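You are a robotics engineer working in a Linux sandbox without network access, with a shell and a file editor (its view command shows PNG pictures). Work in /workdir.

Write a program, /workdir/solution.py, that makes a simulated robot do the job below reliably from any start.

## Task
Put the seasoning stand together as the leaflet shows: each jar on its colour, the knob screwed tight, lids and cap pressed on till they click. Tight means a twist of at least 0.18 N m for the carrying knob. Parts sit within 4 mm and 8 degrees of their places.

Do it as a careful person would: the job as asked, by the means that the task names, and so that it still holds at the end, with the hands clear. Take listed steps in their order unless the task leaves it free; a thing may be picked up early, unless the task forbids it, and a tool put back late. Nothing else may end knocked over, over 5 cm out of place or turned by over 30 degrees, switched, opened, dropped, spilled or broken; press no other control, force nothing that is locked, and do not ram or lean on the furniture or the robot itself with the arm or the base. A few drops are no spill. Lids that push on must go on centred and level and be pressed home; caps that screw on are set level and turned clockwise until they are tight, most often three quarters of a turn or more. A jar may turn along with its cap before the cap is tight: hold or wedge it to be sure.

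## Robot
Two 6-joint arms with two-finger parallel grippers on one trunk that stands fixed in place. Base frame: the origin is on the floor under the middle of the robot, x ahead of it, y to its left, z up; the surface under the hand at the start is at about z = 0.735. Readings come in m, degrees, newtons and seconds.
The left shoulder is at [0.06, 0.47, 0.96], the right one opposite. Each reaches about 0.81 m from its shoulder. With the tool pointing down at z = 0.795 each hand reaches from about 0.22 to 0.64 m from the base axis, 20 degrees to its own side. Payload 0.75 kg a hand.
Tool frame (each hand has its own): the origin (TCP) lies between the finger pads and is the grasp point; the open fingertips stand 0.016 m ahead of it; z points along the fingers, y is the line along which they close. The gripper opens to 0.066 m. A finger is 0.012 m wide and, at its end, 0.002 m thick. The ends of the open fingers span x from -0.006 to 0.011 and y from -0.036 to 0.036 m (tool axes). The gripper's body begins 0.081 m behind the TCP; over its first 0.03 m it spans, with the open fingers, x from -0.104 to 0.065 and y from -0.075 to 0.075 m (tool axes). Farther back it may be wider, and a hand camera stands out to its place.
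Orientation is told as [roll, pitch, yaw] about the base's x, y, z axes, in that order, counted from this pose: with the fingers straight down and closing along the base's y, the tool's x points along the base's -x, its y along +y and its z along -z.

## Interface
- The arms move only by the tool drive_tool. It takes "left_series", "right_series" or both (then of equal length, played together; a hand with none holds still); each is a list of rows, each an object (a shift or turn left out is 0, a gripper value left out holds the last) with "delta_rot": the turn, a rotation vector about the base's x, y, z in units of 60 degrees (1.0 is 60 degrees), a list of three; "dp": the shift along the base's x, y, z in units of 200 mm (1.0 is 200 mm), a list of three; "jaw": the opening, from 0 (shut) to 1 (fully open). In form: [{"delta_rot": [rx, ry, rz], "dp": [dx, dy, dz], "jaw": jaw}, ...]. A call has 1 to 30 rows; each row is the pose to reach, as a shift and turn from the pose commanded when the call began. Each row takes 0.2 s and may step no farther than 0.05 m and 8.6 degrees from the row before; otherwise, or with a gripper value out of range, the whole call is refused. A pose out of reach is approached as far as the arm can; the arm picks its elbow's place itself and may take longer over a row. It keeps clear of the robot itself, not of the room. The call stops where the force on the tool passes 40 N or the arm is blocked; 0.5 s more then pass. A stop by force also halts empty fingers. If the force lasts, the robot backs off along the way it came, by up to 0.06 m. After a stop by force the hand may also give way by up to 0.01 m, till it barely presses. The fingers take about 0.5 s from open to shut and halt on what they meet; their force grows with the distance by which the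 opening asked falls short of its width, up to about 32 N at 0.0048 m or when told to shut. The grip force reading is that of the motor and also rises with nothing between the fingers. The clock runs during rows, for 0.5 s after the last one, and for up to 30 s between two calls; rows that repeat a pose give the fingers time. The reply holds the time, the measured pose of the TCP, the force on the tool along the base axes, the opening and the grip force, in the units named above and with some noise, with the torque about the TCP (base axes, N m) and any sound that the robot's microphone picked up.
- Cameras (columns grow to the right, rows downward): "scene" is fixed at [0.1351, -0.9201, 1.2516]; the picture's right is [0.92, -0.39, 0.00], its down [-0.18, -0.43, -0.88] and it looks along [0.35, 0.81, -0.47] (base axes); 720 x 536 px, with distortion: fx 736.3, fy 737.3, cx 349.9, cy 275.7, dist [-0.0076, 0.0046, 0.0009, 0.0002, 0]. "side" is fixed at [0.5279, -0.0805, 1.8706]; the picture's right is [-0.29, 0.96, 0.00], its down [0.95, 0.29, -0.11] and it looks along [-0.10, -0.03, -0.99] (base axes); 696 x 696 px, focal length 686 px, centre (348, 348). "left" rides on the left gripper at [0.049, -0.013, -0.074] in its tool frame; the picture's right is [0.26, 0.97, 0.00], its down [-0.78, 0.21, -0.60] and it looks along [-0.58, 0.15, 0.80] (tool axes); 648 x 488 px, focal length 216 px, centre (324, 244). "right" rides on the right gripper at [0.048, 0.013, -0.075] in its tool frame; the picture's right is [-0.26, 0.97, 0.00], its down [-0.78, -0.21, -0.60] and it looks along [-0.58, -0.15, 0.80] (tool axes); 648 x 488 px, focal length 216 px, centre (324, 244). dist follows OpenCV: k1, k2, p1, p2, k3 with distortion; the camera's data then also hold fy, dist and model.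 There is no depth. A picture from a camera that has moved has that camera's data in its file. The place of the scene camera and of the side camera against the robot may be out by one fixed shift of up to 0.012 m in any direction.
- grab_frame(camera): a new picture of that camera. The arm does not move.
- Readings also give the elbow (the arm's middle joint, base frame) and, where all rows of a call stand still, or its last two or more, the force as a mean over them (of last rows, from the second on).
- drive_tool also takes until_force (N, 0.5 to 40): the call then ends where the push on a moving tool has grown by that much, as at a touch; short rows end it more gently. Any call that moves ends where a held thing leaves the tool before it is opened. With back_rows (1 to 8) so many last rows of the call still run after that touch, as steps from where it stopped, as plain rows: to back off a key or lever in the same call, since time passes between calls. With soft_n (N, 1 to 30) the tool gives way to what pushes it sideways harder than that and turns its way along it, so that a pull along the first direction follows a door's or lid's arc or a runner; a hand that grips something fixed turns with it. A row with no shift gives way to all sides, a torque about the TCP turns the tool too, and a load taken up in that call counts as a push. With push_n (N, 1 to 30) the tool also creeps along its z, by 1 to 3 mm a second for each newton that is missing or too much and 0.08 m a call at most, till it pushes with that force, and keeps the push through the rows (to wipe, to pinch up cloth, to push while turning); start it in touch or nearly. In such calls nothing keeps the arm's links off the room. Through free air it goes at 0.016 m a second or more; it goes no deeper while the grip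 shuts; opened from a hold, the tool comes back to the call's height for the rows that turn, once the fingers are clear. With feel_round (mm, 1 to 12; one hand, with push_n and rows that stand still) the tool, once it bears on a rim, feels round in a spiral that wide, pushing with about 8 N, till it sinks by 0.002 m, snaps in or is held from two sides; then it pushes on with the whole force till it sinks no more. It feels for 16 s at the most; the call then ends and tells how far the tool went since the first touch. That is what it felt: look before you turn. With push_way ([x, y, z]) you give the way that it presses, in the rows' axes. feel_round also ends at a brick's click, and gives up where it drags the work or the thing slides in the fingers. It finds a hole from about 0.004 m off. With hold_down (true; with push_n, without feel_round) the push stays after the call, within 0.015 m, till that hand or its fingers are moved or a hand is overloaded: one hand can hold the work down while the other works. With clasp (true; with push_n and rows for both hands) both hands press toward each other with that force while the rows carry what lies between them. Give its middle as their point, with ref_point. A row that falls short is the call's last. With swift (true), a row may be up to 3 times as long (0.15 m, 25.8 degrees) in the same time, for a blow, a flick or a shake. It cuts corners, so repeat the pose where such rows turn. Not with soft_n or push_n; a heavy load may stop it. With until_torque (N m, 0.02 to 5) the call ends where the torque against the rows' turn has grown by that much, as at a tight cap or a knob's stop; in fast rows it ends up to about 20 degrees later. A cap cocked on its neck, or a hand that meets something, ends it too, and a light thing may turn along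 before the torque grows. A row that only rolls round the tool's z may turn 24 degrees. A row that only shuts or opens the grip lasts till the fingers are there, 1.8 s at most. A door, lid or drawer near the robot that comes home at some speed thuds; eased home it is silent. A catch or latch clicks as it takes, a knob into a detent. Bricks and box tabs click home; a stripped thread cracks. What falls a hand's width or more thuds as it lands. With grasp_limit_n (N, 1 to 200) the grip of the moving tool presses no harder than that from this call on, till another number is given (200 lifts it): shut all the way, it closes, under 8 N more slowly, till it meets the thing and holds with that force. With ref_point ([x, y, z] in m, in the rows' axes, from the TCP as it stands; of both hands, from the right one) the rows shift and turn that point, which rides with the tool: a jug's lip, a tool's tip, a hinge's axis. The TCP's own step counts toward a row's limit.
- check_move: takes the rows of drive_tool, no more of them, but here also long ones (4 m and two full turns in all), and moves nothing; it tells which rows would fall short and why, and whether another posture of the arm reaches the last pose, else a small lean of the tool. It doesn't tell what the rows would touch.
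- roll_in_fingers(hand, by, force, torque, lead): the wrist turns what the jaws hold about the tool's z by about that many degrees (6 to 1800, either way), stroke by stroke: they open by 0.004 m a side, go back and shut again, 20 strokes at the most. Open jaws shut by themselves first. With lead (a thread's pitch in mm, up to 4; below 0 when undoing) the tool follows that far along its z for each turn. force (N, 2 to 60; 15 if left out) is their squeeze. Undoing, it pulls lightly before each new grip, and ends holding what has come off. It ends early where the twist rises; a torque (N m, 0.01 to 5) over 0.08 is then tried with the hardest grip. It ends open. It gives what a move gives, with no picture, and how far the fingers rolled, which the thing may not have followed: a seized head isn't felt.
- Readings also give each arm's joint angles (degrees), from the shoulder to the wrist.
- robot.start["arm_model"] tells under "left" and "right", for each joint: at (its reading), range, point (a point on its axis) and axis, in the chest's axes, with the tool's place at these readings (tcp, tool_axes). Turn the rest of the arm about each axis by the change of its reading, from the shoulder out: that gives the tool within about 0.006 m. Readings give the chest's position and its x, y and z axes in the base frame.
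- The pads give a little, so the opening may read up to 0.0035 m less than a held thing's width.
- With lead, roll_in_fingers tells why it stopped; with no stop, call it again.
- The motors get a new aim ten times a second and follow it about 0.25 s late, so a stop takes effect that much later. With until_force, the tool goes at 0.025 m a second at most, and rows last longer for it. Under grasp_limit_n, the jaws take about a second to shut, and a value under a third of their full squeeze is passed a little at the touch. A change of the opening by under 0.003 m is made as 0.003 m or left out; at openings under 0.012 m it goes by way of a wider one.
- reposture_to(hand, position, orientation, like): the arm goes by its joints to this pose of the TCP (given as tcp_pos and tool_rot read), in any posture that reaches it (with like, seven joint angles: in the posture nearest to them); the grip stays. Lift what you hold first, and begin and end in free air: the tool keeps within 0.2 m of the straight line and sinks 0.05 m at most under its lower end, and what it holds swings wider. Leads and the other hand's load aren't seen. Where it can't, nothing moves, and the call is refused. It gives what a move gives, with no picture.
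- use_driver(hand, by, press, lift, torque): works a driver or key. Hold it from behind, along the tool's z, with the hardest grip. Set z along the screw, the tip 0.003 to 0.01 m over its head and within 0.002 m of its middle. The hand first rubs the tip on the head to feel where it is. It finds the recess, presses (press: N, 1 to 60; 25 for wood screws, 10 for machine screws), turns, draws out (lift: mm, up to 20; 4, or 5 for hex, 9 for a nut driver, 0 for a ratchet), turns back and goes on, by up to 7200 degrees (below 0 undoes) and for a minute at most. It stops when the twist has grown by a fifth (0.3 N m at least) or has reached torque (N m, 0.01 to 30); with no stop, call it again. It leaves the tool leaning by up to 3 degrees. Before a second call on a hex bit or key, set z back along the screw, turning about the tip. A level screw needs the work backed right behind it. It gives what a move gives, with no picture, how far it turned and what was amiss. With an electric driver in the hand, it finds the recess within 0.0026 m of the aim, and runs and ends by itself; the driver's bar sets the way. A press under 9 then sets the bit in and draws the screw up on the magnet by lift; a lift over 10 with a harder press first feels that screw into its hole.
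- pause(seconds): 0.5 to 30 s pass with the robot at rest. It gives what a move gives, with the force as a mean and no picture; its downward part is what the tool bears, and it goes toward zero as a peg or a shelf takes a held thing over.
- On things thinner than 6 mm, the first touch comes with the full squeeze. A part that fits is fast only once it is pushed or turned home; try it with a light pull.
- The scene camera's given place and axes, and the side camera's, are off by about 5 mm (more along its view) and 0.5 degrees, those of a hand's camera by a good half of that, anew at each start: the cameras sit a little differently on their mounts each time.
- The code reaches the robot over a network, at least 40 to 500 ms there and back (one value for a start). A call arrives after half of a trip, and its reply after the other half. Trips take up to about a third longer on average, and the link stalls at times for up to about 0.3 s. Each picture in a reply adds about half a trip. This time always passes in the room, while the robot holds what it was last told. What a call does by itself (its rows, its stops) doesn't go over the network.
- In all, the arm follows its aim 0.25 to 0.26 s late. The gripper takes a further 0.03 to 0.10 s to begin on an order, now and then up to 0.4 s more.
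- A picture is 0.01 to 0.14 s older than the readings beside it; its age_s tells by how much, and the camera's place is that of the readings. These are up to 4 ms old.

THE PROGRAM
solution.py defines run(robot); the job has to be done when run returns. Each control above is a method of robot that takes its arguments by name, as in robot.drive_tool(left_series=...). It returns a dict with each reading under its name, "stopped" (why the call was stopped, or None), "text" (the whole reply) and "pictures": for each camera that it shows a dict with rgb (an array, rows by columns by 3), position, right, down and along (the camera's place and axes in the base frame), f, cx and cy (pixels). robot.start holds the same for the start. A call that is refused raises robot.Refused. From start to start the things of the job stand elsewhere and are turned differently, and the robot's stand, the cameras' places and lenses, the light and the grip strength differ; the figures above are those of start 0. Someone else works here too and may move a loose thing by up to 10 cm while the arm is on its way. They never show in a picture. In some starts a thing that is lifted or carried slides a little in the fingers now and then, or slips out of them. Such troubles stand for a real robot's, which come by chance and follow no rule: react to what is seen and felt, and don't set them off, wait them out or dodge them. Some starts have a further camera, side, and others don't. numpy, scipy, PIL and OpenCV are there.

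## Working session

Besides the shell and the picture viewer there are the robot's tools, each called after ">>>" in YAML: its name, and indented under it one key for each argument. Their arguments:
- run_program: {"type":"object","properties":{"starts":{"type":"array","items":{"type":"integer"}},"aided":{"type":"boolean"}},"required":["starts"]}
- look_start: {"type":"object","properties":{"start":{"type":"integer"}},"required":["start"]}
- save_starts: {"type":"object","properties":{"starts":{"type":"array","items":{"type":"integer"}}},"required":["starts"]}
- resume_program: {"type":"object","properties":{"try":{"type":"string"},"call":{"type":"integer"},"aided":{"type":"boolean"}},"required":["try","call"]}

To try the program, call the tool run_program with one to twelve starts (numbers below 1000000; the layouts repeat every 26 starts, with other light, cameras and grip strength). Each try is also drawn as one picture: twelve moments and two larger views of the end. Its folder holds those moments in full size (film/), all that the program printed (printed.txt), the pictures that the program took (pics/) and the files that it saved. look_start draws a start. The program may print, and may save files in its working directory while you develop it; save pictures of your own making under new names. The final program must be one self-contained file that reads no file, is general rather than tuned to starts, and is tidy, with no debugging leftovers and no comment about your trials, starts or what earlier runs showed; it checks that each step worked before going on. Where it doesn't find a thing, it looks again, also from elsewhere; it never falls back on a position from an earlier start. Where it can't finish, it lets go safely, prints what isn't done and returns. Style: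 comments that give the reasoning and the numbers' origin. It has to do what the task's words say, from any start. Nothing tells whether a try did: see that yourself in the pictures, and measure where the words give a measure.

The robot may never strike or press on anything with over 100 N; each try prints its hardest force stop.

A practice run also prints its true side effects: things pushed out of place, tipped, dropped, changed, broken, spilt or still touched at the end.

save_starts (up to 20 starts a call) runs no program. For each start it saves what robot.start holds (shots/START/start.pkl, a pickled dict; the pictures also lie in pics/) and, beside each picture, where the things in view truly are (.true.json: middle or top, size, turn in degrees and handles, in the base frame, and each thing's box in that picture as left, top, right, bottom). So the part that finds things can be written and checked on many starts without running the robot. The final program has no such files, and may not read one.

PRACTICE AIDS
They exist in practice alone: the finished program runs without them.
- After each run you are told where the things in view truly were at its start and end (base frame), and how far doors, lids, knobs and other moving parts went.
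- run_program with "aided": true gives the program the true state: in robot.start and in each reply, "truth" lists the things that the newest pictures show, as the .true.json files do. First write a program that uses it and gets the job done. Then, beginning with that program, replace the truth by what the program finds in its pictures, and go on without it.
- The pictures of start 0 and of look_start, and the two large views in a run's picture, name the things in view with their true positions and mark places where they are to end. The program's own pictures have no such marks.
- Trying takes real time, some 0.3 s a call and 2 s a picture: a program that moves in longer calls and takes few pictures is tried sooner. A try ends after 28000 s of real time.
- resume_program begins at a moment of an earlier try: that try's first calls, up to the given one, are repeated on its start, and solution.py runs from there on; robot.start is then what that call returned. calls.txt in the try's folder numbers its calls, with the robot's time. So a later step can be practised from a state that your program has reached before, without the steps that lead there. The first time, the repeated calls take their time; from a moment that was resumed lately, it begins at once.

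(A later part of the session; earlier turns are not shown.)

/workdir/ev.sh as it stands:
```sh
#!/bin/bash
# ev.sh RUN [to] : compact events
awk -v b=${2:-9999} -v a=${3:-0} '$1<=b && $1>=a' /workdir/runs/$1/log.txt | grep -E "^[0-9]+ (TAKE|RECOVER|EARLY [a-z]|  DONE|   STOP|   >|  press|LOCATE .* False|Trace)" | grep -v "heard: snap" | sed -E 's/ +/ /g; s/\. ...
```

>>> run_program:
  starts: [214,237,238,239,240,241,242,243,244,245,246,247]
  aided: true

```text
start 214: the program ran to its end; ended at 1685 s after 974 calls; force stops 0; side effects: none; picture: runs/027_start214/film.png
truly, at the start (base frame, m): bamboo spacer middle [0.509, -0.352, 0.76], turned -95.0 degrees; bamboo guard plate middle [0.595, 0.229, 0.763], turned -90.0 degrees; chilli jar middle [0.435, -0.377, 0.78], turned 170.0 degrees; sugar jar middle [0.453, -0.464, 0.78], turned 170.0 degrees; peanut jar middle [0.325, -0.217, 0.76], turned 80.0 degrees; pickle jar middle [0.532, -0.454, 0.78], turned 177.0 degrees; bamboo spoon middle [0.445, 0.319, 0.796], turned -90.0 degrees; bamboo spoon middle [0.445, 0.259, 0.796], turned -90.0 degrees; bamboo spoon middle [0.445, 0.199, 0.796], turned -90.0 degrees; bamboo spoon middle [0.445, 0.139, 0.796], turned -90.0 degrees; toothpick pot middle [0.66, 0.013, 0.78], turned 114.0 degrees; carrying knob middle [0.53, -0.242, 0.76], turned -136.0 degrees; jar lid middle [0.625, -0.131, 0.757], turned -90.0 degrees; jar lid middle [0.625, -0.221, 0.757], turned -90.0 degrees; jar lid middle [0.62, -0.481, 0.756], turned -71.0 degrees; jar lid middle [0.644, -0.398, 0.757], turned 7.0 degrees
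truly, at the end (base frame, m): bamboo spacer middle [0.482, -0.057, 0.78], turned -74.0 degrees; bamboo guard plate middle [0.482, -0.058, 0.797], turned -91.0 degrees; chilli jar middle [0.446, -0.002, 0.79], turned -177.0 degrees; sugar jar middle [0.445, -0.114, 0.79], turned -145.0 degrees; peanut jar middle [0.517, -0.002, 0.79], turned -171.0 degrees; pickle jar middle [0.516, -0.113, 0.79], turned -114.0 degrees; bamboo spoon middle [0.446, 0.05, 0.806], turned -90.0 degrees; bamboo spoon middle [0.516, 0.051, 0.806], turned -90.0 degrees; bamboo spoon middle [0.445, -0.166, 0.806], turned -90.0 degrees; bamboo spoon middle [0.515, -0.165, 0.806], turned -90.0 degrees; toothpick pot middle [0.434, -0.058, 0.79], turned -64.0 degrees; carrying knob middle [0.481, -0.057, 0.845], turned 123.0 degrees; jar lid middle [0.445, -0.114, 0.83], turned -82.0 degrees; jar lid middle [0.446, -0.002, 0.83], turned -72.0 degrees; jar lid middle [0.517, -0.002, 0.83], turned -13.0 degrees; jar lid middle [0.516, -0.113, 0.83], turned 41.0 degrees
Setback: the pickle jar slipped out of the fingers
Setback: the pickle jar isn't seen where it was
Setback: the pot isn't seen where it was
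left []
done 17 calls 974 real 3676 cpu 295

start 237: the program ran to its end; ended at 1476 s after 969 calls; force stops 0; side effects: none; picture: runs/027_start237/film.png
truly, at the start (base frame, m): bamboo spacer middle [0.539, -0.298, 0.76], turned 65.0 degrees; bamboo guard plate middle [0.595, 0.229, 0.763], turned -90.0 degrees; chilli jar middle [0.455, -0.276, 0.78], turned -16.0 degrees; sugar jar middle [0.454, -0.459, 0.78], turned -159.0 degrees; peanut jar middle [0.356, -0.207, 0.77], turned -116.0 degrees; pickle jar middle [0.528, -0.401, 0.78], turned -90.0 degrees; bamboo spoon middle [0.445, 0.319, 0.796], turned -90.0 degrees; bamboo spoon middle [0.445, 0.259, 0.796], turned -90.0 degrees; bamboo spoon middle [0.445, 0.199, 0.796], turned -90.0 degrees; bamboo spoon middle [0.445, 0.139, 0.796], turned -90.0 degrees; toothpick pot middle [0.613, -0.036, 0.78], turned -72.0 degrees; carrying knob middle [0.55, -0.235, 0.76], turned -166.0 degrees; jar lid middle [0.618, -0.142, 0.757], turned 28.0 degrees; jar lid middle [0.625, -0.221, 0.757], turned -90.0 degrees; jar lid middle [0.649, -0.312, 0.757], turned 0.0 degrees; jar lid middle [0.612, -0.446, 0.757], turned -150.0 degrees
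truly, at the end (base frame, m): bamboo spacer middle [0.477, -0.057, 0.78], turned 84.0 degrees; bamboo guard plate middle [0.477, -0.057, 0.797], turned -92.0 degrees; chilli jar middle [0.442, -0.001, 0.79], turned -29.0 degrees; sugar jar middle [0.439, -0.113, 0.79], turned -122.0 degrees; peanut jar middle [0.512, -0.002, 0.79], turned -103.0 degrees; pickle jar middle [0.51, -0.114, 0.79], turned -23.0 degrees; bamboo spoon middle [0.445, 0.052, 0.806], turned -92.0 degrees; bamboo spoon middle [0.513, 0.05, 0.806], turned -92.0 degrees; bamboo spoon middle [0.437, -0.165, 0.806], turned -92.0 degrees; bamboo spoon middle [0.508, -0.167, 0.806], turned -92.0 degrees; toothpick pot middle [0.431, -0.057, 0.79], turned 180.0 degrees; carrying knob middle [0.476, -0.057, 0.845], turned 116.0 degrees; jar lid middle [0.439, -0.113, 0.83], turned 37.0 degrees; jar lid middle [0.442, -0.001, 0.83], turned -58.0 degrees; jar lid middle [0.51, -0.114, 0.83], turned 17.0 degrees; jar lid middle [0.512, -0.002, 0.83], turned 179.0 degrees
left []
done 17 calls 969 real 3665 cpu 286

start 238: the program ran to its end; ended at 1684 s after 1053 calls; force stops 0; side effects: none; picture: runs/027_start238/film.png
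truly, at the start (base frame, m): bamboo spacer middle [0.368, -0.231, 0.745], turned 86.0 degrees; bamboo guard plate middle [0.595, 0.229, 0.763], turned -90.0 degrees; chilli jar middle [0.399, -0.332, 0.78], turned 104.0 degrees; sugar jar middle [0.446, -0.543, 0.76], turned 179.0 degrees; peanut jar middle [0.53, -0.335, 0.78], turned -3.0 degrees; pickle jar middle [0.562, -0.431, 0.78], turned -77.0 degrees; bamboo spoon middle [0.445, 0.319, 0.796], turned -90.0 degrees; bamboo spoon middle [0.445, 0.259, 0.796], turned -90.0 degrees; bamboo spoon middle [0.445, 0.199, 0.796], turned -90.0 degrees; bamboo spoon middle [0.445, 0.139, 0.796], turned -90.0 degrees; toothpick pot middle [0.581, -0.035, 0.78], turned 74.0 degrees; carrying knob middle [0.51, -0.231, 0.79], turned -90.0 degrees; jar lid middle [0.625, -0.131, 0.757], turned -90.0 degrees; jar lid middle [0.615, -0.23, 0.757], turned 17.0 degrees; jar lid middle [0.631, -0.32, 0.757], turned -36.0 degrees; jar lid middle [0.644, -0.441, 0.757], turned 175.0 degrees
truly, at the end (base frame, m): bamboo spacer middle [0.479, -0.06, 0.78], turned -45.0 degrees; bamboo guard plate middle [0.479, -0.058, 0.797], turned -93.0 degrees; chilli jar middle [0.448, -0.001, 0.79], turned 121.0 degrees; sugar jar middle [0.441, -0.115, 0.79], turned 167.0 degrees; peanut jar middle [0.516, -0.003, 0.79], turned 42.0 degrees; pickle jar middle [0.511, -0.117, 0.79], turned 1.0 degrees; bamboo spoon middle [0.52, 0.047, 0.806], turned -93.0 degrees; bamboo spoon middle [0.448, 0.051, 0.806], turned -93.0 degrees; bamboo spoon middle [0.439, -0.166, 0.806], turned -93.0 degrees; bamboo spoon middle [0.509, -0.169, 0.806], turned -92.0 degrees; toothpick pot middle [0.435, -0.056, 0.79], turned 6.0 degrees; carrying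 knob middle [0.48, -0.059, 0.845], turned -93.0 degrees; jar lid middle [0.441, -0.115, 0.83], turned -83.0 degrees; jar lid middle [0.511, -0.117, 0.83], turned 37.0 degrees; jar lid middle [0.448, -0.001, 0.83], turned -6.0 degrees; jar lid middle [0.516, -0.003, 0.83], turned -141.0 degrees
left []
done 17 calls 1053 real 3813 cpu 564

start 239: the program ran to its end; ended at 1467 s after 891 calls; force stops 0; side effects: none; picture: runs/027_start239/film.png
truly, at the start (base frame, m): bamboo spacer middle [0.491, -0.22, 0.76], turned 40.0 degrees; bamboo guard plate middle [0.595, 0.229, 0.763], turned -90.0 degrees; chilli jar middle [0.343, -0.257, 0.77], turned -78.0 degrees; sugar jar middle [0.405, -0.436, 0.78], turned 107.0 degrees; peanut jar middle [0.543, -0.326, 0.78], turned -34.0 degrees; pickle jar middle [0.522, -0.428, 0.78], turned -86.0 degrees; bamboo spoon middle [0.445, 0.319, 0.796], turned -90.0 degrees; bamboo spoon middle [0.445, 0.259, 0.796], turned -90.0 degrees; bamboo spoon middle [0.445, 0.199, 0.796], turned -90.0 degrees; bamboo spoon middle [0.445, 0.139, 0.796], turned -90.0 degrees; toothpick pot middle [0.702, 0.152, 0.77], turned 177.0 degrees; carrying knob middle [0.559, -0.225, 0.76], turned 128.0 degrees; jar lid middle [0.625, -0.131, 0.757], turned -90.0 degrees; jar lid middle [0.625, -0.221, 0.757], turned -90.0 degrees; jar lid middle [0.625, -0.311, 0.757], turned -90.0 degrees; jar lid middle [0.642, -0.449, 0.757], turned -21.0 degrees
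truly, at the end (base frame, m): bamboo spacer middle [0.488, -0.051, 0.78], turned 49.0 degrees; bamboo guard plate middle [0.488, -0.051, 0.797], turned -91.0 degrees; chilli jar middle [0.453, 0.005, 0.79], turned -150.0 degrees; sugar jar middle [0.453, -0.107, 0.79], turned 136.0 degrees; peanut jar middle [0.524, 0.005, 0.79], turned 16.0 degrees; pickle jar middle [0.521, -0.108, 0.79], turned -16.0 degrees; bamboo spoon middle [0.524, 0.057, 0.806], turned -91.0 degrees; bamboo spoon middle [0.455, 0.058, 0.806], turned -91.0 degrees; bamboo spoon middle [0.452, -0.159, 0.806], turned -90.0 degrees; bamboo spoon middle [0.522, -0.159, 0.806], turned -90.0 degrees; toothpick pot middle [0.443, -0.05, 0.79], turned 67.0 degrees; carrying knob middle [0.488, -0.051, 0.845], turned 167.0 degrees; jar lid middle [0.453, -0.107, 0.83], turned -83.0 degrees; jar lid middle [0.453, 0.005, 0.83], turned -55.0 degrees; jar lid middle [0.521, -0.108, 0.83], turned -68.0 degrees; jar lid middle [0.524, 0.005, 0.83], turned 50.0 degrees
left []
done 17 calls 891 real 3420 cpu 270

start 240: the program ran to its end; ended at 1497 s after 967 calls; force stops 0; side effects: none; picture: runs/027_start240/film.png
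truly, at the start (base frame, m): bamboo spacer middle [0.509, -0.352, 0.76], turned -95.0 degrees; bamboo guard plate middle [0.595, 0.229, 0.763], turned -90.0 degrees; chilli jar middle [0.435, -0.377, 0.78], turned 170.0 degrees; sugar jar middle [0.453, -0.464, 0.78], turned 170.0 degrees; peanut jar middle [0.325, -0.217, 0.76], turned 80.0 degrees; pickle jar middle [0.532, -0.454, 0.78], turned 177.0 degrees; bamboo spoon middle [0.445, 0.319, 0.796], turned -90.0 degrees; bamboo spoon middle [0.445, 0.259, 0.796], turned -90.0 degrees; bamboo spoon middle [0.445, 0.199, 0.796], turned -90.0 degrees; bamboo spoon middle [0.445, 0.139, 0.796], turned -90.0 degrees; toothpick pot middle [0.66, 0.013, 0.78], turned 114.0 degrees; carrying knob middle [0.53, -0.242, 0.76], turned -136.0 degrees; jar lid middle [0.625, -0.131, 0.757], turned -90.0 degrees; jar lid middle [0.625, -0.221, 0.757], turned -90.0 degrees; jar lid middle [0.62, -0.481, 0.756], turned -71.0 degrees; jar lid middle [0.644, -0.398, 0.757], turned 7.0 degrees
truly, at the end (base frame, m): bamboo spacer middle [0.475, -0.056, 0.78], turned -81.0 degrees; bamboo guard plate middle [0.476, -0.057, 0.797], turned -92.0 degrees; chilli jar middle [0.442, 0.0, 0.79], turned -169.0 degrees; sugar jar middle [0.438, -0.112, 0.79], turned -149.0 degrees; peanut jar middle [0.512, -0.003, 0.79], turned -171.0 degrees; pickle jar middle [0.508, -0.113, 0.79], turned -118.0 degrees; bamboo spoon middle [0.442, 0.053, 0.806], turned -91.0 degrees; bamboo spoon middle [0.512, 0.05, 0.806], turned -92.0 degrees; bamboo spoon middle [0.507, -0.165, 0.806], turned -91.0 degrees; bamboo spoon middle [0.437, -0.165, 0.806], turned -91.0 degrees; toothpick pot middle [0.431, -0.055, 0.79], turned -44.0 degrees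; carrying knob middle [0.475, -0.057, 0.845], turned 98.0 degrees; jar lid middle [0.438, -0.112, 0.83], turned -79.0 degrees; jar lid middle [0.508, -0.113, 0.83], turned -84.0 degrees; jar lid middle [0.512, -0.003, 0.83], turned 33.0 degrees; jar lid middle [0.442, 0.0, 0.83], turned 49.0 degrees
Setback: the pot has been moved
left []
done 17 calls 967 real 3516 cpu 290

start 241: the program ran to its end; ended at 1170 s after 835 calls; force stops 0; side effects: none; picture: runs/027_start241/film.png
truly, at the start (base frame, m): bamboo spacer middle [0.342, -0.016, 0.75], turned 13.0 degrees; bamboo guard plate middle [0.595, 0.429, 0.763], turned -90.0 degrees; chilli jar middle [0.45, -0.128, 0.78], turned -33.0 degrees; sugar jar middle [0.448, -0.304, 0.774], turned -59.0 degrees; peanut jar middle [0.528, -0.111, 0.78], turned -90.0 degrees; pickle jar middle [0.528, -0.201, 0.78], turned -90.0 degrees; bamboo spoon middle [0.445, 0.519, 0.796], turned -90.0 degrees; bamboo spoon middle [0.445, 0.459, 0.796], turned -90.0 degrees; bamboo spoon middle [0.445, 0.399, 0.796], turned -90.0 degrees; bamboo spoon middle [0.445, 0.339, 0.796], turned -90.0 degrees; toothpick pot middle [0.607, 0.191, 0.78], turned 175.0 degrees; carrying knob middle [0.51, -0.031, 0.79], turned -90.0 degrees; jar lid middle [0.605, 0.128, 0.757], turned 64.0 degrees; jar lid middle [0.596, -0.033, 0.757], turned -6.0 degrees; jar lid middle [0.625, -0.111, 0.757], turned -90.0 degrees; jar lid middle [0.617, -0.221, 0.757], turned -122.0 degrees
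truly, at the end (base frame, m): bamboo spacer middle [0.484, 0.143, 0.78], turned 31.0 degrees; bamboo guard plate middle [0.484, 0.142, 0.797], turned -90.0 degrees; chilli jar middle [0.448, 0.199, 0.79], turned 9.0 degrees; sugar jar middle [0.451, 0.086, 0.79], turned 69.0 degrees; peanut jar middle [0.518, 0.199, 0.79], turned -102.0 degrees; pickle jar middle [0.52, 0.088, 0.79], turned -146.0 degrees; bamboo spoon middle [0.52, 0.034, 0.806], turned -96.0 degrees; bamboo spoon middle [0.449, 0.251, 0.806], turned -90.0 degrees; bamboo spoon middle [0.52, 0.251, 0.806], turned -90.0 degrees; bamboo spoon middle [0.45, 0.035, 0.806], turned -90.0 degrees; toothpick pot middle [0.44, 0.141, 0.79], turned -168.0 degrees; carrying knob middle [0.485, 0.142, 0.845], turned -95.0 degrees; jar lid middle [0.518, 0.199, 0.83], turned -1.0 degrees; jar lid middle [0.451, 0.086, 0.83], turned 3.0 degrees; jar lid middle [0.448, 0.199, 0.83], turned -31.0 degrees; jar lid middle [0.52, 0.088, 0.83], turned -60.0 degrees
left []
done 17 calls 835 real 3099 cpu 262

start 242: the program ran to its end; ended at 1353 s after 842 calls; force stops 0; side effects: none; picture: runs/027_start242/film.png
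truly, at the start (base frame, m): bamboo spacer middle [0.448, -0.234, 0.76], turned -4.0 degrees; bamboo guard plate middle [0.595, 0.229, 0.763], turned -90.0 degrees; chilli jar middle [0.44, -0.311, 0.78], turned -90.0 degrees; sugar jar middle [0.425, -0.444, 0.78], turned 5.0 degrees; peanut jar middle [0.326, -0.224, 0.76], turned -96.0 degrees; pickle jar middle [0.523, -0.341, 0.78], turned -163.0 degrees; bamboo spoon middle [0.445, 0.319, 0.796], turned -90.0 degrees; bamboo spoon middle [0.445, 0.259, 0.796], turned -90.0 degrees; bamboo spoon middle [0.445, 0.199, 0.796], turned -90.0 degrees; bamboo spoon middle [0.445, 0.139, 0.796], turned -90.0 degrees; toothpick pot middle [0.643, 0.025, 0.78], turned -2.0 degrees; carrying knob middle [0.51, -0.231, 0.79], turned -90.0 degrees; jar lid middle [0.625, -0.131, 0.757], turned -90.0 degrees; jar lid middle [0.625, -0.221, 0.757], turned -90.0 degrees; jar lid middle [0.621, -0.334, 0.757], turned -3.0 degrees; jar lid middle [0.587, -0.448, 0.757], turned -81.0 degrees
truly, at the end (base frame, m): bamboo spacer middle [0.471, -0.061, 0.78], turned 35.0 degrees; bamboo guard plate middle [0.47, -0.062, 0.797], turned -92.0 degrees; chilli jar middle [0.436, -0.006, 0.79], turned -130.0 degrees; sugar jar middle [0.435, -0.117, 0.79], turned 48.0 degrees; peanut jar middle [0.508, -0.006, 0.79], turned -64.0 degrees; pickle jar middle [0.504, -0.118, 0.79], turned -100.0 degrees; bamboo spoon middle [0.437, 0.048, 0.806], turned -91.0 degrees; bamboo spoon middle [0.507, 0.047, 0.806], turned -91.0 degrees; bamboo spoon middle [0.503, -0.171, 0.806], turned -93.0 degrees; bamboo spoon middle [0.434, -0.17, 0.806], turned -91.0 degrees; toothpick pot middle [0.426, -0.061, 0.79], turned -158.0 degrees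; carrying knob middle [0.471, -0.062, 0.845], turned -95.0 degrees; jar lid middle [0.435, -0.117, 0.83], turned -78.0 degrees; jar lid middle [0.436, -0.006, 0.83], turned -76.0 degrees; jar lid middle [0.504, -0.118, 0.83], turned 15.0 degrees; jar lid middle [0.508, -0.006, 0.83], turned -30.0 degrees
left []
done 17 calls 842 real 3267 cpu 272

start 243: the program ran to its end; ended at 1454 s after 892 calls; force stops 0; side effects: none; picture: runs/027_start243/film.png
truly, at the start (base frame, m): bamboo spacer middle [0.411, -0.256, 0.76], turned -168.0 degrees; bamboo guard plate middle [0.595, 0.179, 0.763], turned -90.0 degrees; chilli jar middle [0.344, -0.332, 0.77], turned 110.0 degrees; sugar jar middle [0.474, -0.591, 0.76], turned -3.0 degrees; peanut jar middle [0.528, -0.361, 0.78], turned -90.0 degrees; pickle jar middle [0.528, -0.451, 0.78], turned -90.0 degrees; bamboo spoon middle [0.445, 0.269, 0.796], turned -90.0 degrees; bamboo spoon middle [0.445, 0.209, 0.796], turned -90.0 degrees; bamboo spoon middle [0.445, 0.149, 0.796], turned -90.0 degrees; bamboo spoon middle [0.445, 0.089, 0.796], turned -90.0 degrees; toothpick pot middle [0.656, 0.017, 0.78], turned 145.0 degrees; carrying knob middle [0.51, -0.281, 0.79], turned -90.0 degrees; jar lid middle [0.625, -0.181, 0.757], turned -90.0 degrees; jar lid middle [0.649, -0.261, 0.757], turned 43.0 degrees; jar lid middle [0.608, -0.35, 0.757], turned -170.0 degrees; jar lid middle [0.622, -0.492, 0.757], turned -73.0 degrees
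truly, at the end (base frame, m): bamboo spacer middle [0.487, -0.109, 0.78], turned -163.0 degrees; bamboo guard plate middle [0.487, -0.11, 0.797], turned -91.0 degrees; chilli jar middle [0.451, -0.053, 0.79], turned 42.0 degrees; sugar jar middle [0.451, -0.165, 0.79], turned 36.0 degrees; peanut jar middle [0.522, -0.054, 0.79], turned -57.0 degrees; pickle jar middle [0.52, -0.166, 0.79], turned -7.0 degrees; bamboo spoon middle [0.523, -0.002, 0.806], turned -91.0 degrees; bamboo spoon middle [0.452, 0.0, 0.807], turned -91.0 degrees; bamboo spoon middle [0.451, -0.217, 0.806], turned -90.0 degrees; bamboo spoon middle [0.52, -0.218, 0.806], turned -89.0 degrees; toothpick pot middle [0.44, -0.11, 0.79], turned 21.0 degrees; carrying knob middle [0.486, -0.109, 0.845], turned -68.0 degrees; jar lid middle [0.451, -0.165, 0.83], turned -82.0 degrees; jar lid middle [0.451, -0.053, 0.83], turned 76.0 degrees; jar lid middle [0.52, -0.166, 0.83], turned -154.0 degrees; jar lid middle [0.522, -0.054, 0.83], turned -34.0 degrees
Setback: the chilli jar slipped out of the fingers
Setback: the chilli jar slipped out of the fingers
left []
done 17 calls 892 real 3509 cpu 298

start 244: the program ran to its end; ended at 1393 s after 947 calls; force stops 0; side effects: none; picture: runs/027_start244/film.png
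truly, at the start (base frame, m): bamboo spacer middle [0.377, -0.173, 0.75], turned 110.0 degrees; bamboo guard plate middle [0.595, 0.279, 0.763], turned -90.0 degrees; chilli jar middle [0.346, -0.293, 0.77], turned 160.0 degrees; sugar jar middle [0.474, -0.454, 0.774], turned -173.0 degrees; peanut jar middle [0.449, -0.195, 0.78], turned 176.0 degrees; pickle jar middle [0.533, -0.372, 0.78], turned -127.0 degrees; bamboo spoon middle [0.445, 0.369, 0.796], turned -90.0 degrees; bamboo spoon middle [0.445, 0.309, 0.796], turned -90.0 degrees; bamboo spoon middle [0.445, 0.249, 0.796], turned -90.0 degrees; bamboo spoon middle [0.445, 0.189, 0.796], turned -90.0 degrees; toothpick pot middle [0.615, 0.109, 0.78], turned 158.0 degrees; carrying knob middle [0.538, -0.178, 0.76], turned 148.0 degrees; jar lid middle [0.625, -0.081, 0.757], turned -90.0 degrees; jar lid middle [0.625, -0.171, 0.757], turned -90.0 degrees; jar lid middle [0.625, -0.261, 0.757], turned -90.0 degrees; jar lid middle [0.628, -0.405, 0.757], turned -31.0 degrees
truly, at the end (base frame, m): bamboo spacer middle [0.473, -0.008, 0.78], turned 155.0 degrees; bamboo guard plate middle [0.473, -0.008, 0.797], turned -88.0 degrees; chilli jar middle [0.436, 0.047, 0.79], turned 39.0 degrees; sugar jar middle [0.439, -0.066, 0.79], turned -92.0 degrees; peanut jar middle [0.504, 0.05, 0.79], turned -176.0 degrees; pickle jar middle [0.51, -0.062, 0.79], turned -71.0 degrees; bamboo spoon middle [0.433, 0.1, 0.806], turned -88.0 degrees; bamboo spoon middle [0.502, 0.102, 0.806], turned -88.0 degrees; bamboo spoon middle [0.441, -0.118, 0.806], turned -88.0 degrees; bamboo spoon middle [0.512, -0.113, 0.806], turned -87.0 degrees; toothpick pot middle [0.427, -0.01, 0.79], turned 42.0 degrees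; carrying knob middle [0.472, -0.008, 0.845], turned 71.0 degrees; jar lid middle [0.439, -0.066, 0.83], turned -95.0 degrees; jar lid middle [0.436, 0.047, 0.83], turned -72.0 degrees; jar lid middle [0.51, -0.062, 0.83], turned -66.0 degrees; jar lid middle [0.504, 0.05, 0.83], turned 43.0 degrees
left []
done 17 calls 947 real 3418 cpu 286

start 245: the program ran to its end; ended at 1342 s after 920 calls; force stops 0; side effects: none; picture: runs/027_start245/film.png
truly, at the start (base frame, m): bamboo spacer middle [0.375, -0.237, 0.745], turned -94.0 degrees; bamboo guard plate middle [0.595, 0.229, 0.763], turned -90.0 degrees; chilli jar middle [0.44, -0.311, 0.78], turned -90.0 degrees; sugar jar middle [0.416, -0.425, 0.78], turned -50.0 degrees; peanut jar middle [0.551, -0.315, 0.78], turned 99.0 degrees; pickle jar middle [0.532, -0.449, 0.78], turned -177.0 degrees; bamboo spoon middle [0.445, 0.319, 0.796], turned -90.0 degrees; bamboo spoon middle [0.445, 0.259, 0.796], turned -90.0 degrees; bamboo spoon middle [0.445, 0.199, 0.796], turned -90.0 degrees; bamboo spoon middle [0.445, 0.139, 0.796], turned -90.0 degrees; toothpick pot middle [0.654, 0.056, 0.78], turned 176.0 degrees; carrying knob middle [0.516, -0.249, 0.76], turned -90.0 degrees; jar lid middle [0.616, -0.093, 0.757], turned -136.0 degrees; jar lid middle [0.599, -0.232, 0.757], turned -65.0 degrees; jar lid middle [0.625, -0.311, 0.757], turned -90.0 degrees; jar lid middle [0.632, -0.464, 0.757], turned -165.0 degrees
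truly, at the end (base frame, m): bamboo spacer middle [0.464, -0.066, 0.78], turned 125.0 degrees; bamboo guard plate middle [0.464, -0.066, 0.797], turned -94.0 degrees; chilli jar middle [0.432, -0.009, 0.79], turned -120.0 degrees; sugar jar middle [0.426, -0.121, 0.79], turned -10.0 degrees; peanut jar middle [0.502, -0.012, 0.79], turned 135.0 degrees; pickle jar middle [0.495, -0.125, 0.79], turned -104.0 degrees; bamboo spoon middle [0.435, 0.044, 0.806], turned -93.0 degrees; bamboo spoon middle [0.506, 0.04, 0.806], turned -94.0 degrees; bamboo spoon middle [0.422, -0.173, 0.806], turned -93.0 degrees; bamboo spoon middle [0.493, -0.175, 0.806], turned -93.0 degrees; toothpick pot middle [0.42, -0.063, 0.79], turned 20.0 degrees; carrying knob middle [0.465, -0.066, 0.845], turned -61.0 degrees; jar lid middle [0.502, -0.012, 0.83], turned -28.0 degrees; jar lid middle [0.432, -0.009, 0.83], turned -34.0 degrees; jar lid middle [0.426, -0.121, 0.83], turned -57.0 degrees; jar lid middle [0.495, -0.125, 0.83], turned -118.0 degrees
Setback: the pickle jar slipped out of the fingers
left []
done 17 calls 920 real 3303 cpu 277

start 246: the program ran to its end; ended at 1388 s after 946 calls; force stops 0; side effects: none; picture: runs/027_start246/film.png
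truly, at the start (base frame, m): bamboo spacer middle [0.487, -0.224, 0.76], turned 2.0 degrees; bamboo guard plate middle [0.595, 0.229, 0.763], turned -90.0 degrees; chilli jar middle [0.337, -0.267, 0.76], turned -87.0 degrees; sugar jar middle [0.432, -0.432, 0.78], turned -145.0 degrees; peanut jar middle [0.528, -0.311, 0.78], turned -90.0 degrees; pickle jar middle [0.535, -0.393, 0.78], turned 85.0 degrees; bamboo spoon middle [0.445, 0.319, 0.796], turned -90.0 degrees; bamboo spoon middle [0.445, 0.259, 0.796], turned -90.0 degrees; bamboo spoon middle [0.445, 0.199, 0.796], turned -90.0 degrees; bamboo spoon middle [0.445, 0.139, 0.796], turned -90.0 degrees; toothpick pot middle [0.628, 0.04, 0.78], turned -53.0 degrees; carrying knob middle [0.554, -0.223, 0.76], turned -127.0 degrees; jar lid middle [0.625, -0.131, 0.757], turned -90.0 degrees; jar lid middle [0.625, -0.221, 0.757], turned -90.0 degrees; jar lid middle [0.625, -0.311, 0.757], turned -90.0 degrees; jar lid middle [0.619, -0.447, 0.757], turned -138.0 degrees
truly, at the end (base frame, m): bamboo spacer middle [0.472, -0.062, 0.78], turned 19.0 degrees; bamboo guard plate middle [0.472, -0.061, 0.797], turned -93.0 degrees; chilli jar middle [0.44, -0.002, 0.79], turned 136.0 degrees; sugar jar middle [0.434, -0.115, 0.79], turned -104.0 degrees; peanut jar middle [0.509, -0.005, 0.79], turned -43.0 degrees; pickle jar middle [0.504, -0.119, 0.79], turned 163.0 degrees; bamboo spoon middle [0.441, 0.049, 0.806], turned -93.0 degrees; bamboo spoon middle [0.513, 0.046, 0.806], turned -92.0 degrees; bamboo spoon middle [0.431, -0.168, 0.806], turned -92.0 degrees; bamboo spoon middle [0.501, -0.171, 0.806], turned -92.0 degrees; toothpick pot middle [0.425, -0.06, 0.79], turned 148.0 degrees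; carrying knob middle [0.472, -0.061, 0.845], turned 116.0 degrees; jar lid middle [0.434, -0.115, 0.83], turned -89.0 degrees; jar lid middle [0.44, -0.002, 0.83], turned -61.0 degrees; jar lid middle [0.504, -0.119, 0.83], turned -67.0 degrees; jar lid middle [0.509, -0.005, 0.83], turned -70.0 degrees
left []
done 17 calls 946 real 3364 cpu 295

start 247: the program ran to its end; ended at 1310 s after 878 calls; force stops 0; side effects: none; picture: runs/027_start247/film.png
truly, at the start (base frame, m): bamboo spacer middle [0.394, -0.273, 0.75], turned 110.0 degrees; bamboo guard plate middle [0.645, 0.179, 0.763], turned -90.0 degrees; chilli jar middle [0.494, -0.394, 0.78], turned 175.0 degrees; sugar jar middle [0.452, -0.519, 0.78], turned 35.0 degrees; peanut jar middle [0.578, -0.361, 0.78], turned -90.0 degrees; pickle jar middle [0.564, -0.441, 0.78], turned -17.0 degrees; bamboo spoon middle [0.495, 0.269, 0.796], turned -90.0 degrees; bamboo spoon middle [0.495, 0.209, 0.796], turned -90.0 degrees; bamboo spoon middle [0.495, 0.149, 0.796], turned -90.0 degrees; bamboo spoon middle [0.495, 0.089, 0.796], turned -90.0 degrees; toothpick pot middle [0.665, -0.043, 0.78], turned -105.0 degrees; carrying knob middle [0.582, -0.283, 0.76], turned 11.0 degrees; jar lid middle [0.675, -0.181, 0.757], turned -90.0 degrees; jar lid middle [0.675, -0.271, 0.757], turned -90.0 degrees; jar lid middle [0.681, -0.386, 0.757], turned -63.0 degrees; jar lid middle [0.644, -0.532, 0.756], turned -16.0 degrees
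truly, at the end (base frame, m): bamboo spacer middle [0.531, -0.106, 0.78], turned 148.0 degrees; bamboo guard plate middle [0.531, -0.107, 0.797], turned -90.0 degrees; chilli jar middle [0.495, -0.052, 0.79], turned 173.0 degrees; sugar jar middle [0.497, -0.163, 0.79], turned 82.0 degrees; peanut jar middle [0.565, -0.051, 0.79], turned 47.0 degrees; pickle jar middle [0.567, -0.161, 0.79], turned 55.0 degrees; bamboo spoon middle [0.564, 0.002, 0.806], turned -90.0 degrees; bamboo spoon middle [0.493, 0.002, 0.806], turned -89.0 degrees; bamboo spoon middle [0.497, -0.216, 0.806], turned -89.0 degrees; bamboo spoon middle [0.567, -0.215, 0.806], turned -89.0 degrees; toothpick pot middle [0.485, -0.107, 0.79], turned 97.0 degrees; carrying knob middle [0.53, -0.106, 0.845], turned 169.0 degrees; jar lid middle [0.497, -0.163, 0.83], turned -89.0 degrees; jar lid middle [0.495, -0.052, 0.83], turned -65.0 degrees; jar lid middle [0.567, -0.161, 0.83], turned -36.0 degrees; jar lid middle [0.565, -0.051, 0.83], turned 26.0 degrees
Setback: the spacer isn't seen where it was
Setback: the peanut jar slipped out of the fingers
left []
done 17 calls 878 real 3341 cpu 295
```

```bash
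cd /workdir; for s in 214 237 238 239 240 241 242 243 244 245 246 247; do echo "== $s"; grep -E "DONE spoon" -B1 runs/027_start$s/log.txt | grep -v '^--' | sed -E 's/ +/ /g; s/look base.*bench [0-9/]+//; s/\| base foot.*TRUE/T/' | paste - - | cut -c1-170; done
```

```text
== 214
672  spoon 1 89/56	672 DONE spoon 1 foot [-34.1 108.5 10.2] tilt [0.4 0.2] yaw -19.8 T d[ 5. -1. -0.] tilt 1 yaw -109.0
715  spoon 1 87/54	715 DONE spoon 1 foot [ 33.9 -107.6 9.8] tilt [-0.1 0.2] yaw -0.4 T d[ 4. -2. -1.] tilt 0 yaw -90.0
762  spoon 2 88/55	762 DONE spoon 2 foot [-33.7 107.7 10.5] tilt [-0. 0.2] yaw -20.5 T d[ 6. -1. -1.] tilt 0 yaw -110.0
813  spoon 2 87/53	813 DONE spoon 2 foot [ -36. -107.6 9.8] tilt [-0.3 -0.4] yaw -0.6 T d[ 3. -2. -1.] tilt 0 yaw -90.0
860  spoon 3 88/61	860 DONE spoon 3 foot [ 35.7 107.9 10. ] tilt [0. 0.2] yaw 0.5 T d[ 5. -1. -1.] tilt 0 yaw -90.0
901  spoon 4 87/63	901 DONE spoon 4 foot [-34.7 107.9 10.4] tilt [ 0.2 -0.2] yaw 0.3 T d[ 4. -1. -1.] tilt 0 yaw -90.0
== 237
657  spoon 1 76/56	657 DONE spoon 1 foot [-33.9 107.6 10.2] tilt [ 0.1 -0.1] yaw -20.2 T d[ 3. 2. -1.] tilt 0 yaw -113.0
707  spoon 1 79/51	707 DONE spoon 1 foot [ 35.5 -108.3 9.7] tilt [-0.3 -0.3] yaw -0.6 T d[ 4. 2. -1.] tilt 0 yaw -92.0
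746  spoon 2 74/56	746 DONE spoon 2 foot [-34. 107.6 10.6] tilt [0. 0.4] yaw -21.4 T d[ 3. 2. -2.] tilt 0 yaw -113.0
789  spoon 2 86/51	789 DONE spoon 2 foot [ -35.8 -108.1 9.6] tilt [-0.2 -0.1] yaw -0.5 T d[ 3. 1. -1.] tilt 0 yaw -92.0
836  spoon 3 84/55	836 DONE spoon 3 foot [ 34.5 108. 10.2] tilt [-0.1 0.4] yaw 0.1 T d[ 3. 3. -1.] tilt 0 yaw -92.0
879  spoon 4 83/64	879 DONE spoon 4 foot [-33.8 107.1 11.1] tilt [-0. -0.] yaw 0.1 T d[ 2. 3. -1.] tilt 1 yaw -92.0
== 238
789  spoon 1 79/55	789 DONE spoon 1 foot [-35. 108.2 10.3] tilt [ 0. -0.] yaw -19.2 T d[ 1. 8. -0.] tilt 0 yaw -113.0
825  spoon 1 87/57	825 DONE spoon 1 foot [ 34.3 -108.1 9.6] tilt [-0.1 -0.3] yaw -0.1 T d[ 4. 8. -1.] tilt 0 yaw -92.0
856  spoon 2 79/53	856 DONE spoon 2 foot [-35.7 108.2 10.4] tilt [-0.2 0.4] yaw -20.8 T d[ 1. 8. -1.] tilt 0 yaw -113.0
900  spoon 2 92/55	900 DONE spoon 2 foot [ -35.9 -108.3 9.7] tilt [-0. -0.2] yaw -0.3 T d[ 4. 7. -1.] tilt 0 yaw -93.0
945  spoon 4 82/55	945 DONE spoon 4 foot [ 35.3 108.5 9.7] tilt [ 0.3 -0.3] yaw -0.1 T d[ 1. 8. -1.] tilt 0 yaw -93.0
994  spoon 3 83/59	994 DONE spoon 3 foot [-35.7 107.9 10.3] tilt [-0.1 0.5] yaw 0.2 T d[ 1. 8. -1.] tilt 0 yaw -92.0
== 239
645  spoon 1 83/54	645 DONE spoon 1 foot [-35.3 108.9 10.1] tilt [ 0.2 -0.1] yaw -20.7 T d[-7. 8. -1.] tilt 0 yaw -111.0
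682  spoon 1 75/58	682 DONE spoon 1 foot [ 35.4 -107.2 9.7] tilt [0.1 0.1] yaw 0.5 T d[-5. 9. -1.] tilt 0 yaw -90.0
726  spoon 2 79/56	726 DONE spoon 2 foot [-34.2 108.4 10.2] tilt [-0.1 0.2] yaw -20.2 T d[-6. 9. -1.] tilt 0 yaw -111.0
758  spoon 2 77/55	758 DONE spoon 2 foot [ -34.8 -108. 10.1] tilt [0. 0.2] yaw 0.1 T d[-4. 8. -1.] tilt 0 yaw -90.0
787  spoon 4 87/53	787 DONE spoon 4 foot [ 34.9 108.1 10.1] tilt [-0.2 0.5] yaw -0.6 T d[-6. 9. -1.] tilt 0 yaw -91.0
827  spoon 3 84/57	827 DONE spoon 3 foot [-33.9 108.4 10.3] tilt [-0. 0.5] yaw -1.0 T d[-7. 9. -0.] tilt 0 yaw -91.0
== 240
690  spoon 2 86/56	690 DONE spoon 2 foot [-35.7 108.4 9.8] tilt [ 0.5 -0.1] yaw -18.6 T d[ 5. -2. 0.] tilt 0 yaw -111.0
737  spoon 2 92/52	737 DONE spoon 2 foot [ 34.2 -108.1 10. ] tilt [-0.1 0.1] yaw -0.2 T d[ 4. -2. -1.] tilt 0 yaw -91.0
780  spoon 1 87/54	780 DONE spoon 1 foot [-35.1 108.2 10.2] tilt [-0.3 0.1] yaw -20.8 T d[ 5. -2. -1.] tilt 0 yaw -112.0
826  spoon 1 88/54	826 DONE spoon 1 foot [ -36.2 -108.3 9.8] tilt [ 0.2 -0. ] yaw -0.1 T d[ 4. -3. -1.] tilt 0 yaw -91.0
867  spoon 3 88/56	867 DONE spoon 3 foot [ 34.9 107.5 9.9] tilt [-0.2 -0.1] yaw -0.1 T d[ 5. -2. -1.] tilt 0 yaw -92.0
908  spoon 4 84/61	908 DONE spoon 4 foot [-35.5 108.3 10. ] tilt [0. 0.4] yaw 0.2 T d[ 5. -1. -1.] tilt 0 yaw -91.0
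== 241
659  spoon 4 93/59	659 DONE spoon 4 foot [ 34.3 -108.9 9.9] tilt [0. 0.] yaw -6.2 T d[-0. 1. -1.] tilt 0 yaw -96.0
707  spoon 1 94/65	707 DONE spoon 1 foot [ -36. -107.7 9.7] tilt [ 0. -0.2] yaw -0.2 T d[ 0. 2. -1.] tilt 0 yaw -90.0
743  spoon 2 92/56	743 DONE spoon 2 foot [ 36.1 108.5 10.3] tilt [-0. 0.2] yaw -0.1 T d[-1. 2. -1.] tilt 0 yaw -90.0
779  spoon 3 88/57	779 DONE spoon 3 foot [-35.1 108.6 10.1] tilt [ 0. -0.1] yaw -0.2 T d[-2. 3. -1.] tilt 0 yaw -90.0
== 242
595  spoon 2 84/57	595 DONE spoon 2 foot [-35. 107.8 10. ] tilt [-0. -0.2] yaw -19.9 T d[ 9. -4. -1.] tilt 0 yaw -112.0
630  spoon 2 88/55	630 DONE spoon 2 foot [ 34. -108.1 9.7] tilt [ 0.1 -0.1] yaw -1.7 T d[ 8. -4. -1.] tilt 0 yaw -93.0
675  spoon 1 83/57	675 DONE spoon 1 foot [-34.9 108.2 10. ] tilt [-0.2 0.4] yaw -20.1 T d[ 8. -3. -1.] tilt 0 yaw -112.0
712  spoon 1 88/55	712 DONE spoon 1 foot [ -35.3 -108.5 9.8] tilt [ 0. -0.] yaw -0.7 T d[ 8. -4. -1.] tilt 0 yaw -92.0
751  spoon 3 86/56	751 DONE spoon 3 foot [ 34.8 108.4 9.8] tilt [-0.2 0.2] yaw -0.2 T d[ 8. -3. -1.] tilt 0 yaw -91.0
783  spoon 4 82/65	783 DONE spoon 4 foot [-35.7 108.5 9.9] tilt [-0.1 0.1] yaw 0.3 T d[ 8. -3. -1.] tilt 0 yaw -91.0
== 243
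667  spoon 1 82/55	667 DONE spoon 1 foot [ 34.9 -108.1 9.4] tilt [-0.3 -0.3] yaw 1.2 T d[-2. -2. -0.] tilt 0 yaw -89.0
707  spoon 2 71/63	707 DONE spoon 2 foot [-34.2 107.7 10.4] tilt [1.1 1.2] yaw -1.0 T d[-2. 0. -0.] tilt 1 yaw -92.0
745  spoon 2 83/52	745 DONE spoon 2 foot [ -35. -107.7 10. ] tilt [0.1 0.3] yaw -0.2 T d[-1. -1. -1.] tilt 0 yaw -90.0
788  spoon 4 84/58	788 DONE spoon 4 foot [ 34.8 108.5 9.8] tilt [ 0.9 -0.2] yaw -0.7 T d[-1. -1. -1.] tilt 0 yaw -91.0
827  spoon 3 78/63	827 DONE spoon 3 foot [-33.9 107.9 10.6] tilt [0.3 0.6] yaw -0.5 T d[-3. -0. -1.] tilt 1 yaw -91.0
== 244
708  spoon 1 81/56	708 DONE spoon 1 foot [-35.1 108.4 10.2] tilt [0.5 0. ] yaw -19.1 T d[ 2. 1. -0.] tilt 1 yaw -107.0
738  spoon 1 87/56	738 DONE spoon 1 foot [ 35.7 -107.1 10. ] tilt [ 0.1 -0. ] yaw 0.5 T d[ 1. 0. -1.] tilt 0 yaw -87.0
778  spoon 2 81/53	778 DONE spoon 2 foot [-34.9 108.5 10.1] tilt [0.1 0.1] yaw -20.6 T d[ 1. 2. -1.] tilt 0 yaw -108.0
815  spoon 2 81/52	815 DONE spoon 2 foot [ -35.4 -108.7 10. ] tilt [-0.1 0.2] yaw -0.3 T d[ 2. 1. -1.] tilt 0 yaw -88.0
851  spoon 3 82/57	851 DONE spoon 3 foot [ 34.9 108.8 9.8] tilt [0. 0.] yaw -0.2 T d[ 2. 2. -1.] tilt 0 yaw -88.0
887  spoon 4 81/60	887 DONE spoon 4 foot [-34.2 108.6 10.3] tilt [0.3 0.1] yaw -0.4 T d[ 1. 2. -1.] tilt 0 yaw -88.0
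== 245
676  spoon 1 77/57	676 DONE spoon 1 foot [-34.6 107.7 10.4] tilt [-0.3 0.3] yaw -20.3 T d[ 2. -2. -1.] tilt 0 yaw -114.0
710  spoon 1 88/54	710 DONE spoon 1 foot [ 35. -107.4 9.9] tilt [-0.1 0.1] yaw 0.0 T d[ 2. -2. -1.] tilt 0 yaw -93.0
753  spoon 2 81/55	753 DONE spoon 2 foot [-35.5 108.2 10.1] tilt [-0. 0.6] yaw -20.0 T d[ 3. -2. -0.] tilt 1 yaw -114.0
795  spoon 2 87/56	795 DONE spoon 2 foot [ -36.1 -108.5 10. ] tilt [0.2 0.1] yaw -0.2 T d[ 1. -4. 0.] tilt 0 yaw -93.0
827  spoon 3 85/58	827 DONE spoon 3 foot [ 35.4 108.1 10.1] tilt [-0.2 0.1] yaw -0.3 T d[ 2. -3. -1.] tilt 0 yaw -94.0
863  spoon 4 82/63	863 DONE spoon 4 foot [-35.7 108.1 10.3] tilt [-0.1 0.6] yaw 0.8 T d[ 2. -3. -1.] tilt 0 yaw -93.0
== 246
693  spoon 1 83/57	693 DONE spoon 1 foot [-35.6 108.2 10.3] tilt [-0.7 -1.1] yaw -20.0 T d[ 1. -2. -0.] tilt 2 yaw -113.0
724  spoon 1 89/54	724 DONE spoon 1 foot [ 34.4 -107.9 9.9] tilt [-0.2 -0.2] yaw 0.5 T d[ 0. -3. -1.] tilt 0 yaw -92.0
773  spoon 2 87/55	773 DONE spoon 2 foot [-34.9 107.7 10.1] tilt [-0.2 0.3] yaw -20.1 T d[ 0. -2. -1.] tilt 0 yaw -113.0
815  spoon 2 85/55	815 DONE spoon 2 foot [ -35.8 -108.3 9.9] tilt [ 0. -0.3] yaw -0.1 T d[-0. -3. -1.] tilt 0 yaw -92.0
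848  spoon 3 89/56	848 DONE spoon 3 foot [ 35.7 108.7 10. ] tilt [0. 0.1] yaw 0.8 T d[ 2. -3. -1.] tilt 0 yaw -92.0
878  spoon 4 80/58	878 DONE spoon 4 foot [-35.3 107.8 10.1] tilt [-0.3 0.5] yaw -0.6 T d[ 0. -2. -1.] tilt 0 yaw -93.0
== 247
672  spoon 1 78/58	672 DONE spoon 1 foot [ 35.5 -108.2 9.7] tilt [-0.1 -0.2] yaw 0.8 T d[-4. 4. -1.] tilt 0 yaw -89.0
708  spoon 2 86/72	708 DONE spoon 2 foot [-34. 197.7 0.2] tilt [ 0.2 -0.5] yaw -30.9 T d[-5. 5. -1.] tilt 0 yaw -121.0
754  spoon 2 83/57	754 DONE spoon 2 foot [ -34.9 -108.6 10. ] tilt [-0. 0.2] yaw 0.1 T d[-3. 4. -1.] tilt 0 yaw -89.0
790  spoon 4 79/59	790 DONE spoon 4 foot [ 36.1 107.8 9.9] tilt [-0.1 0. ] yaw 0.6 T d[-4. 4. -1.] tilt 0 yaw -90.0
826  spoon 3 74/65	826 DONE spoon 3 foot [-34.6 107.8 10.8] tilt [-0.1 0.9] yaw 1.4 T d[-4. 5. -1.] tilt 0 yaw -89.0
```

```bash
cd /workdir; for s in 214 240 243 245 247; do echo "== $s"; ./ev.sh 027_start$s | grep -B2 -A3 RECOVER; done; grep -h "best " runs/027_start*/log.txt | awk '{n=$3; v=$NF; a[n]=a[n]" "v} END{for(k in a) print k, a[k]}' | cut -c1-260
```

```text
== 214
374 TAKE pickle jar(z1.0): right @58] pitch 14 q[1 28 102 2 36 2] cost 2.4 to [513 -110 758] z1.0
388 STOP 5 (right hand): the held thing left the tool
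388 RECOVER the pickle jar slipped out of the fingers ['pickle jar']
398 TAKE pickle jar(z1.0): right @58] pitch 7 q[0 30 97 4 46 0] cost 2.4 to [513 -109 758] z1.0
400 RECOVER the pickle jar isn't seen where it was ['pickle jar']
408 TAKE pickle jar(z1.0): right @65] pitch 14 q[7 31 94 0 41 9] cost 2.5 to [513 -109 758] z1.0
437 DONE pickle jar foot [34.9 -55 9.5] tilt [-0.5 -1.5] |B [0.6 0.1 0 ] yaw 0.0 T[6 -4 1] tilt 0
437 TAKE chilli jar(z1.0): right @58] pitch 21 q[19 15 127 -26 22 60] cost 3.1 to [441 2 758] z1.0
--
901 DONE spoon 4 foot [-34.7 107.9 10.4] tilt [0.2 -0.2] yaw 0.3 |B [-0.9 -1.1 0 ] yaw 0.3 T[4 -1 -1] tilt 0
901 TAKE pot(z1.0): right @61] pitch 14 q[63 38 85 -1 42 -10] cost 4.1 to [431 -57 758] z1.0
904 RECOVER the pot isn't seen where it was ['pot']
913 TAKE pot(z1.0): right @61] pitch 21 q[64 31 98 1 29 7] cost 4.3 to [432 -57 758] z1.0
946 DONE pot foot [-45.8 0.3 11.1] tilt [-0.1 -0.2] |B [-0.6 -1.1 0 ] yaw 0.2 T[4 -1 -1] tilt 0
946 TAKE cap(z1.0): right @12] pitch 7 q[54 40 89 4 43 -6] cost 3.2 to [432 -57 818] z1.0
== 240
503 DONE sugar jar foot [-34.3 -55 9.5] tilt [-0.5 -0.3] |B [-6.1 -1.3 0 ] yaw -1.3 T[6 -2 0] tilt 0
503 TAKE lid 4(z0.9): right @19] pitch 14 q[-6 49 71 16 51 34] cost 6.2 to [335 60 735] z1.0
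516 RECOVER the pot has been moved ['pot']
524 DONE lid 4 foot [-133.3 -69.7 -11 ] tilt [0.3 -0.5] |B [-5.4 -0.8 0 ] yaw -1.3 T[5 -3 1] tilt 0
533 TAKE lid 4(z1.0): left @20] pitch 28 q[-66 59 56 4 37 -9] cost 4.0 to [506 2 818] z1.0
560 press True [0.5 -1.1 -7.8] F [2 -3 -2]
== 243
379 TAKE chilli jar(z1.0): right @58] pitch 7 q[27 11 133 -2 29 10] cost 2.5 to [451 -47 758] z1.0
389 STOP 1 (right hand): the held thing left the tool
389 RECOVER the chilli jar slipped out of the fingers ['chilli jar']
399 TAKE chilli jar(z1.0): right @58] pitch 0 q[26 13 128 -2 39 -6] cost 2.7 to [450 -47 758] z1.0
461 STOP 5 (right hand): the held thing left the tool
461 RECOVER the chilli jar slipped out of the fingers ['chilli jar']
471 TAKE sugar jar(z-0.1): right @58] pitch 42 q[-36 56 74 38 87 38] cost 5.1 to [451 -163 758] z1.0
502 DONE sugar jar foot [-35 -55.3 9.5] tilt [-0.3 0.2] |B [4.6 -3.1 0 ] yaw -0.3 T[-2 -1 0] tilt 0
502 TAKE lid 4(z1.0): right @19] pitch 14 q[-2 46 76 -2 45 -3] cost 3.3 to [524 -53 818] z1.0
== 245
364 TAKE pickle jar(z1.0): right @58] pitch 7 q[4 31 94 -3 47 1] cost 2.3 to [499 -118 758] z1.0
375 STOP 6 (right hand): the held thing left the tool
375 RECOVER the pickle jar slipped out of the fingers ['pickle jar']
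385 TAKE pickle jar(z1.0): right @58] pitch 14 q[5 26 105 -6 35 5] cost 2.3 to [499 -117 758] z1.0
423 DONE pickle jar foot [33.9 -56.7 9.1] tilt [-0.1 -0.5] |B [-16.2 -8.1 0 ] yaw -3.7 T[1 -5 1] tilt 0
423 TAKE chilli jar(z1.0): right @58] pitch 21 q[22 18 122 6 20 -18] cost 3.0 to [432 -3 758] z1.0
== 247
65 DONE cap foot [-201.3 -7 -9.9] tilt [0.2 -0.4] |B [0.4 0.8 0 ] yaw 0.1 
65 TAKE spacer(z1.0): right @19] pitch 7 q[28 26 117 6 32 -1] cost 2.6 to [536 -113 766] z1.0
67 RECOVER the spacer isn't seen where it was ['spacer']
75 TAKE spacer(z1.0): right @19] pitch 14 q[41 23 125 -15 22 61] cost 2.8 to [536 -113 766] z1.0
98 DONE spacer foot [0.4 0.7 19.7] tilt [-0.8 -0.9] |B [-2.7 -1.6 0 ] yaw -0.0 T[-4 8 0] tilt 0
98 TAKE plate(z1.0): left at[-35 104 4] pitch 15 q[-21 50 67 7 50 -24] cost 13.9 to [650 170 761] z1.0
--
327 TAKE peanut jar(z1.0): right @58] pitch 0 q[9 46 67 7 68 -20] cost 7.1 to [290 -60 735] z1.0
337 STOP 5 (right hand): the held thing left the tool
337 RECOVER the peanut jar slipped out of the fingers ['peanut jar']
347 TAKE peanut jar(z1.0): right @58] pitch 7 q[10 40 79 6 56 11] cost 7.1 to [290 -60 735] z1.0
363 DONE peanut jar foot [-241.8 54.4 -9 ] tilt [1.2 0.3] |B [-1.1 0.1 0 ] yaw 0.3 T[-5 4 -1] tilt 0
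363 TAKE peanut jar(z1.0): left @58] pitch 46 q[-50 55 64 -52 68 109] cost 5.2 to [571 -55 758] z1.0
spacer  0.60 0.61 0.56 0.59 0.56 0.46 0.58 0.56 0.53 0.52 0.56 0.47 0.58
peanut  0.42 0.49 0.47 0.46 0.51 0.47 0.50 0.48 0.46 0.44 0.55 0.49 0.49 0.53 0.55 0.52
cap  0.49 0.46 0.55 0.44 0.52 0.42 0.54 0.49 0.52 0.47 0.58 0.52
lid  0.61 0.56 0.50 0.47 0.60 0.56 0.56 0.53 0.63 0.63 0.63 0.48 0.63 0.59 0.58 0.54 0.64 0.58 0.59 0.52 0.59 0.57 0.57 0.51 0.63 0.62 0.58 0.58 0.64 0.62 0.61 0.51 0.61 0.58 0.54 0.55 0.60 0.60 0.59 0.59 0.61 0.59 0.58 0.56 0.58 0.56 0.54 0.52
pot  0.49 0.47 0.44 0.47 0.46 0.48 0.52 0.51 0.51 0.44 0.50 0.52 0.50 0.47
sugar  0.52 0.55 0.43 0.60 0.54 0.55 0.49 0.57 0.49 0.56 0.54 0.56 0.58 0.54
pickle  0.43 0.44 0.49 0.50 0.44 0.51 0.43 0.47 0.43 0.48 0.51 0.48 0.49 0.48 0.46
knob  0.44 0.45 0.44 0.42 0.42 0.49 0.51 0.51 0.45 0.41 0.39 0.45
chilli  0.36 0.42 0.44 0.43 0.40 0.39 0.38 0.43 0.47 0.37 0.42 0.41 0.38 0.38 0.45
```

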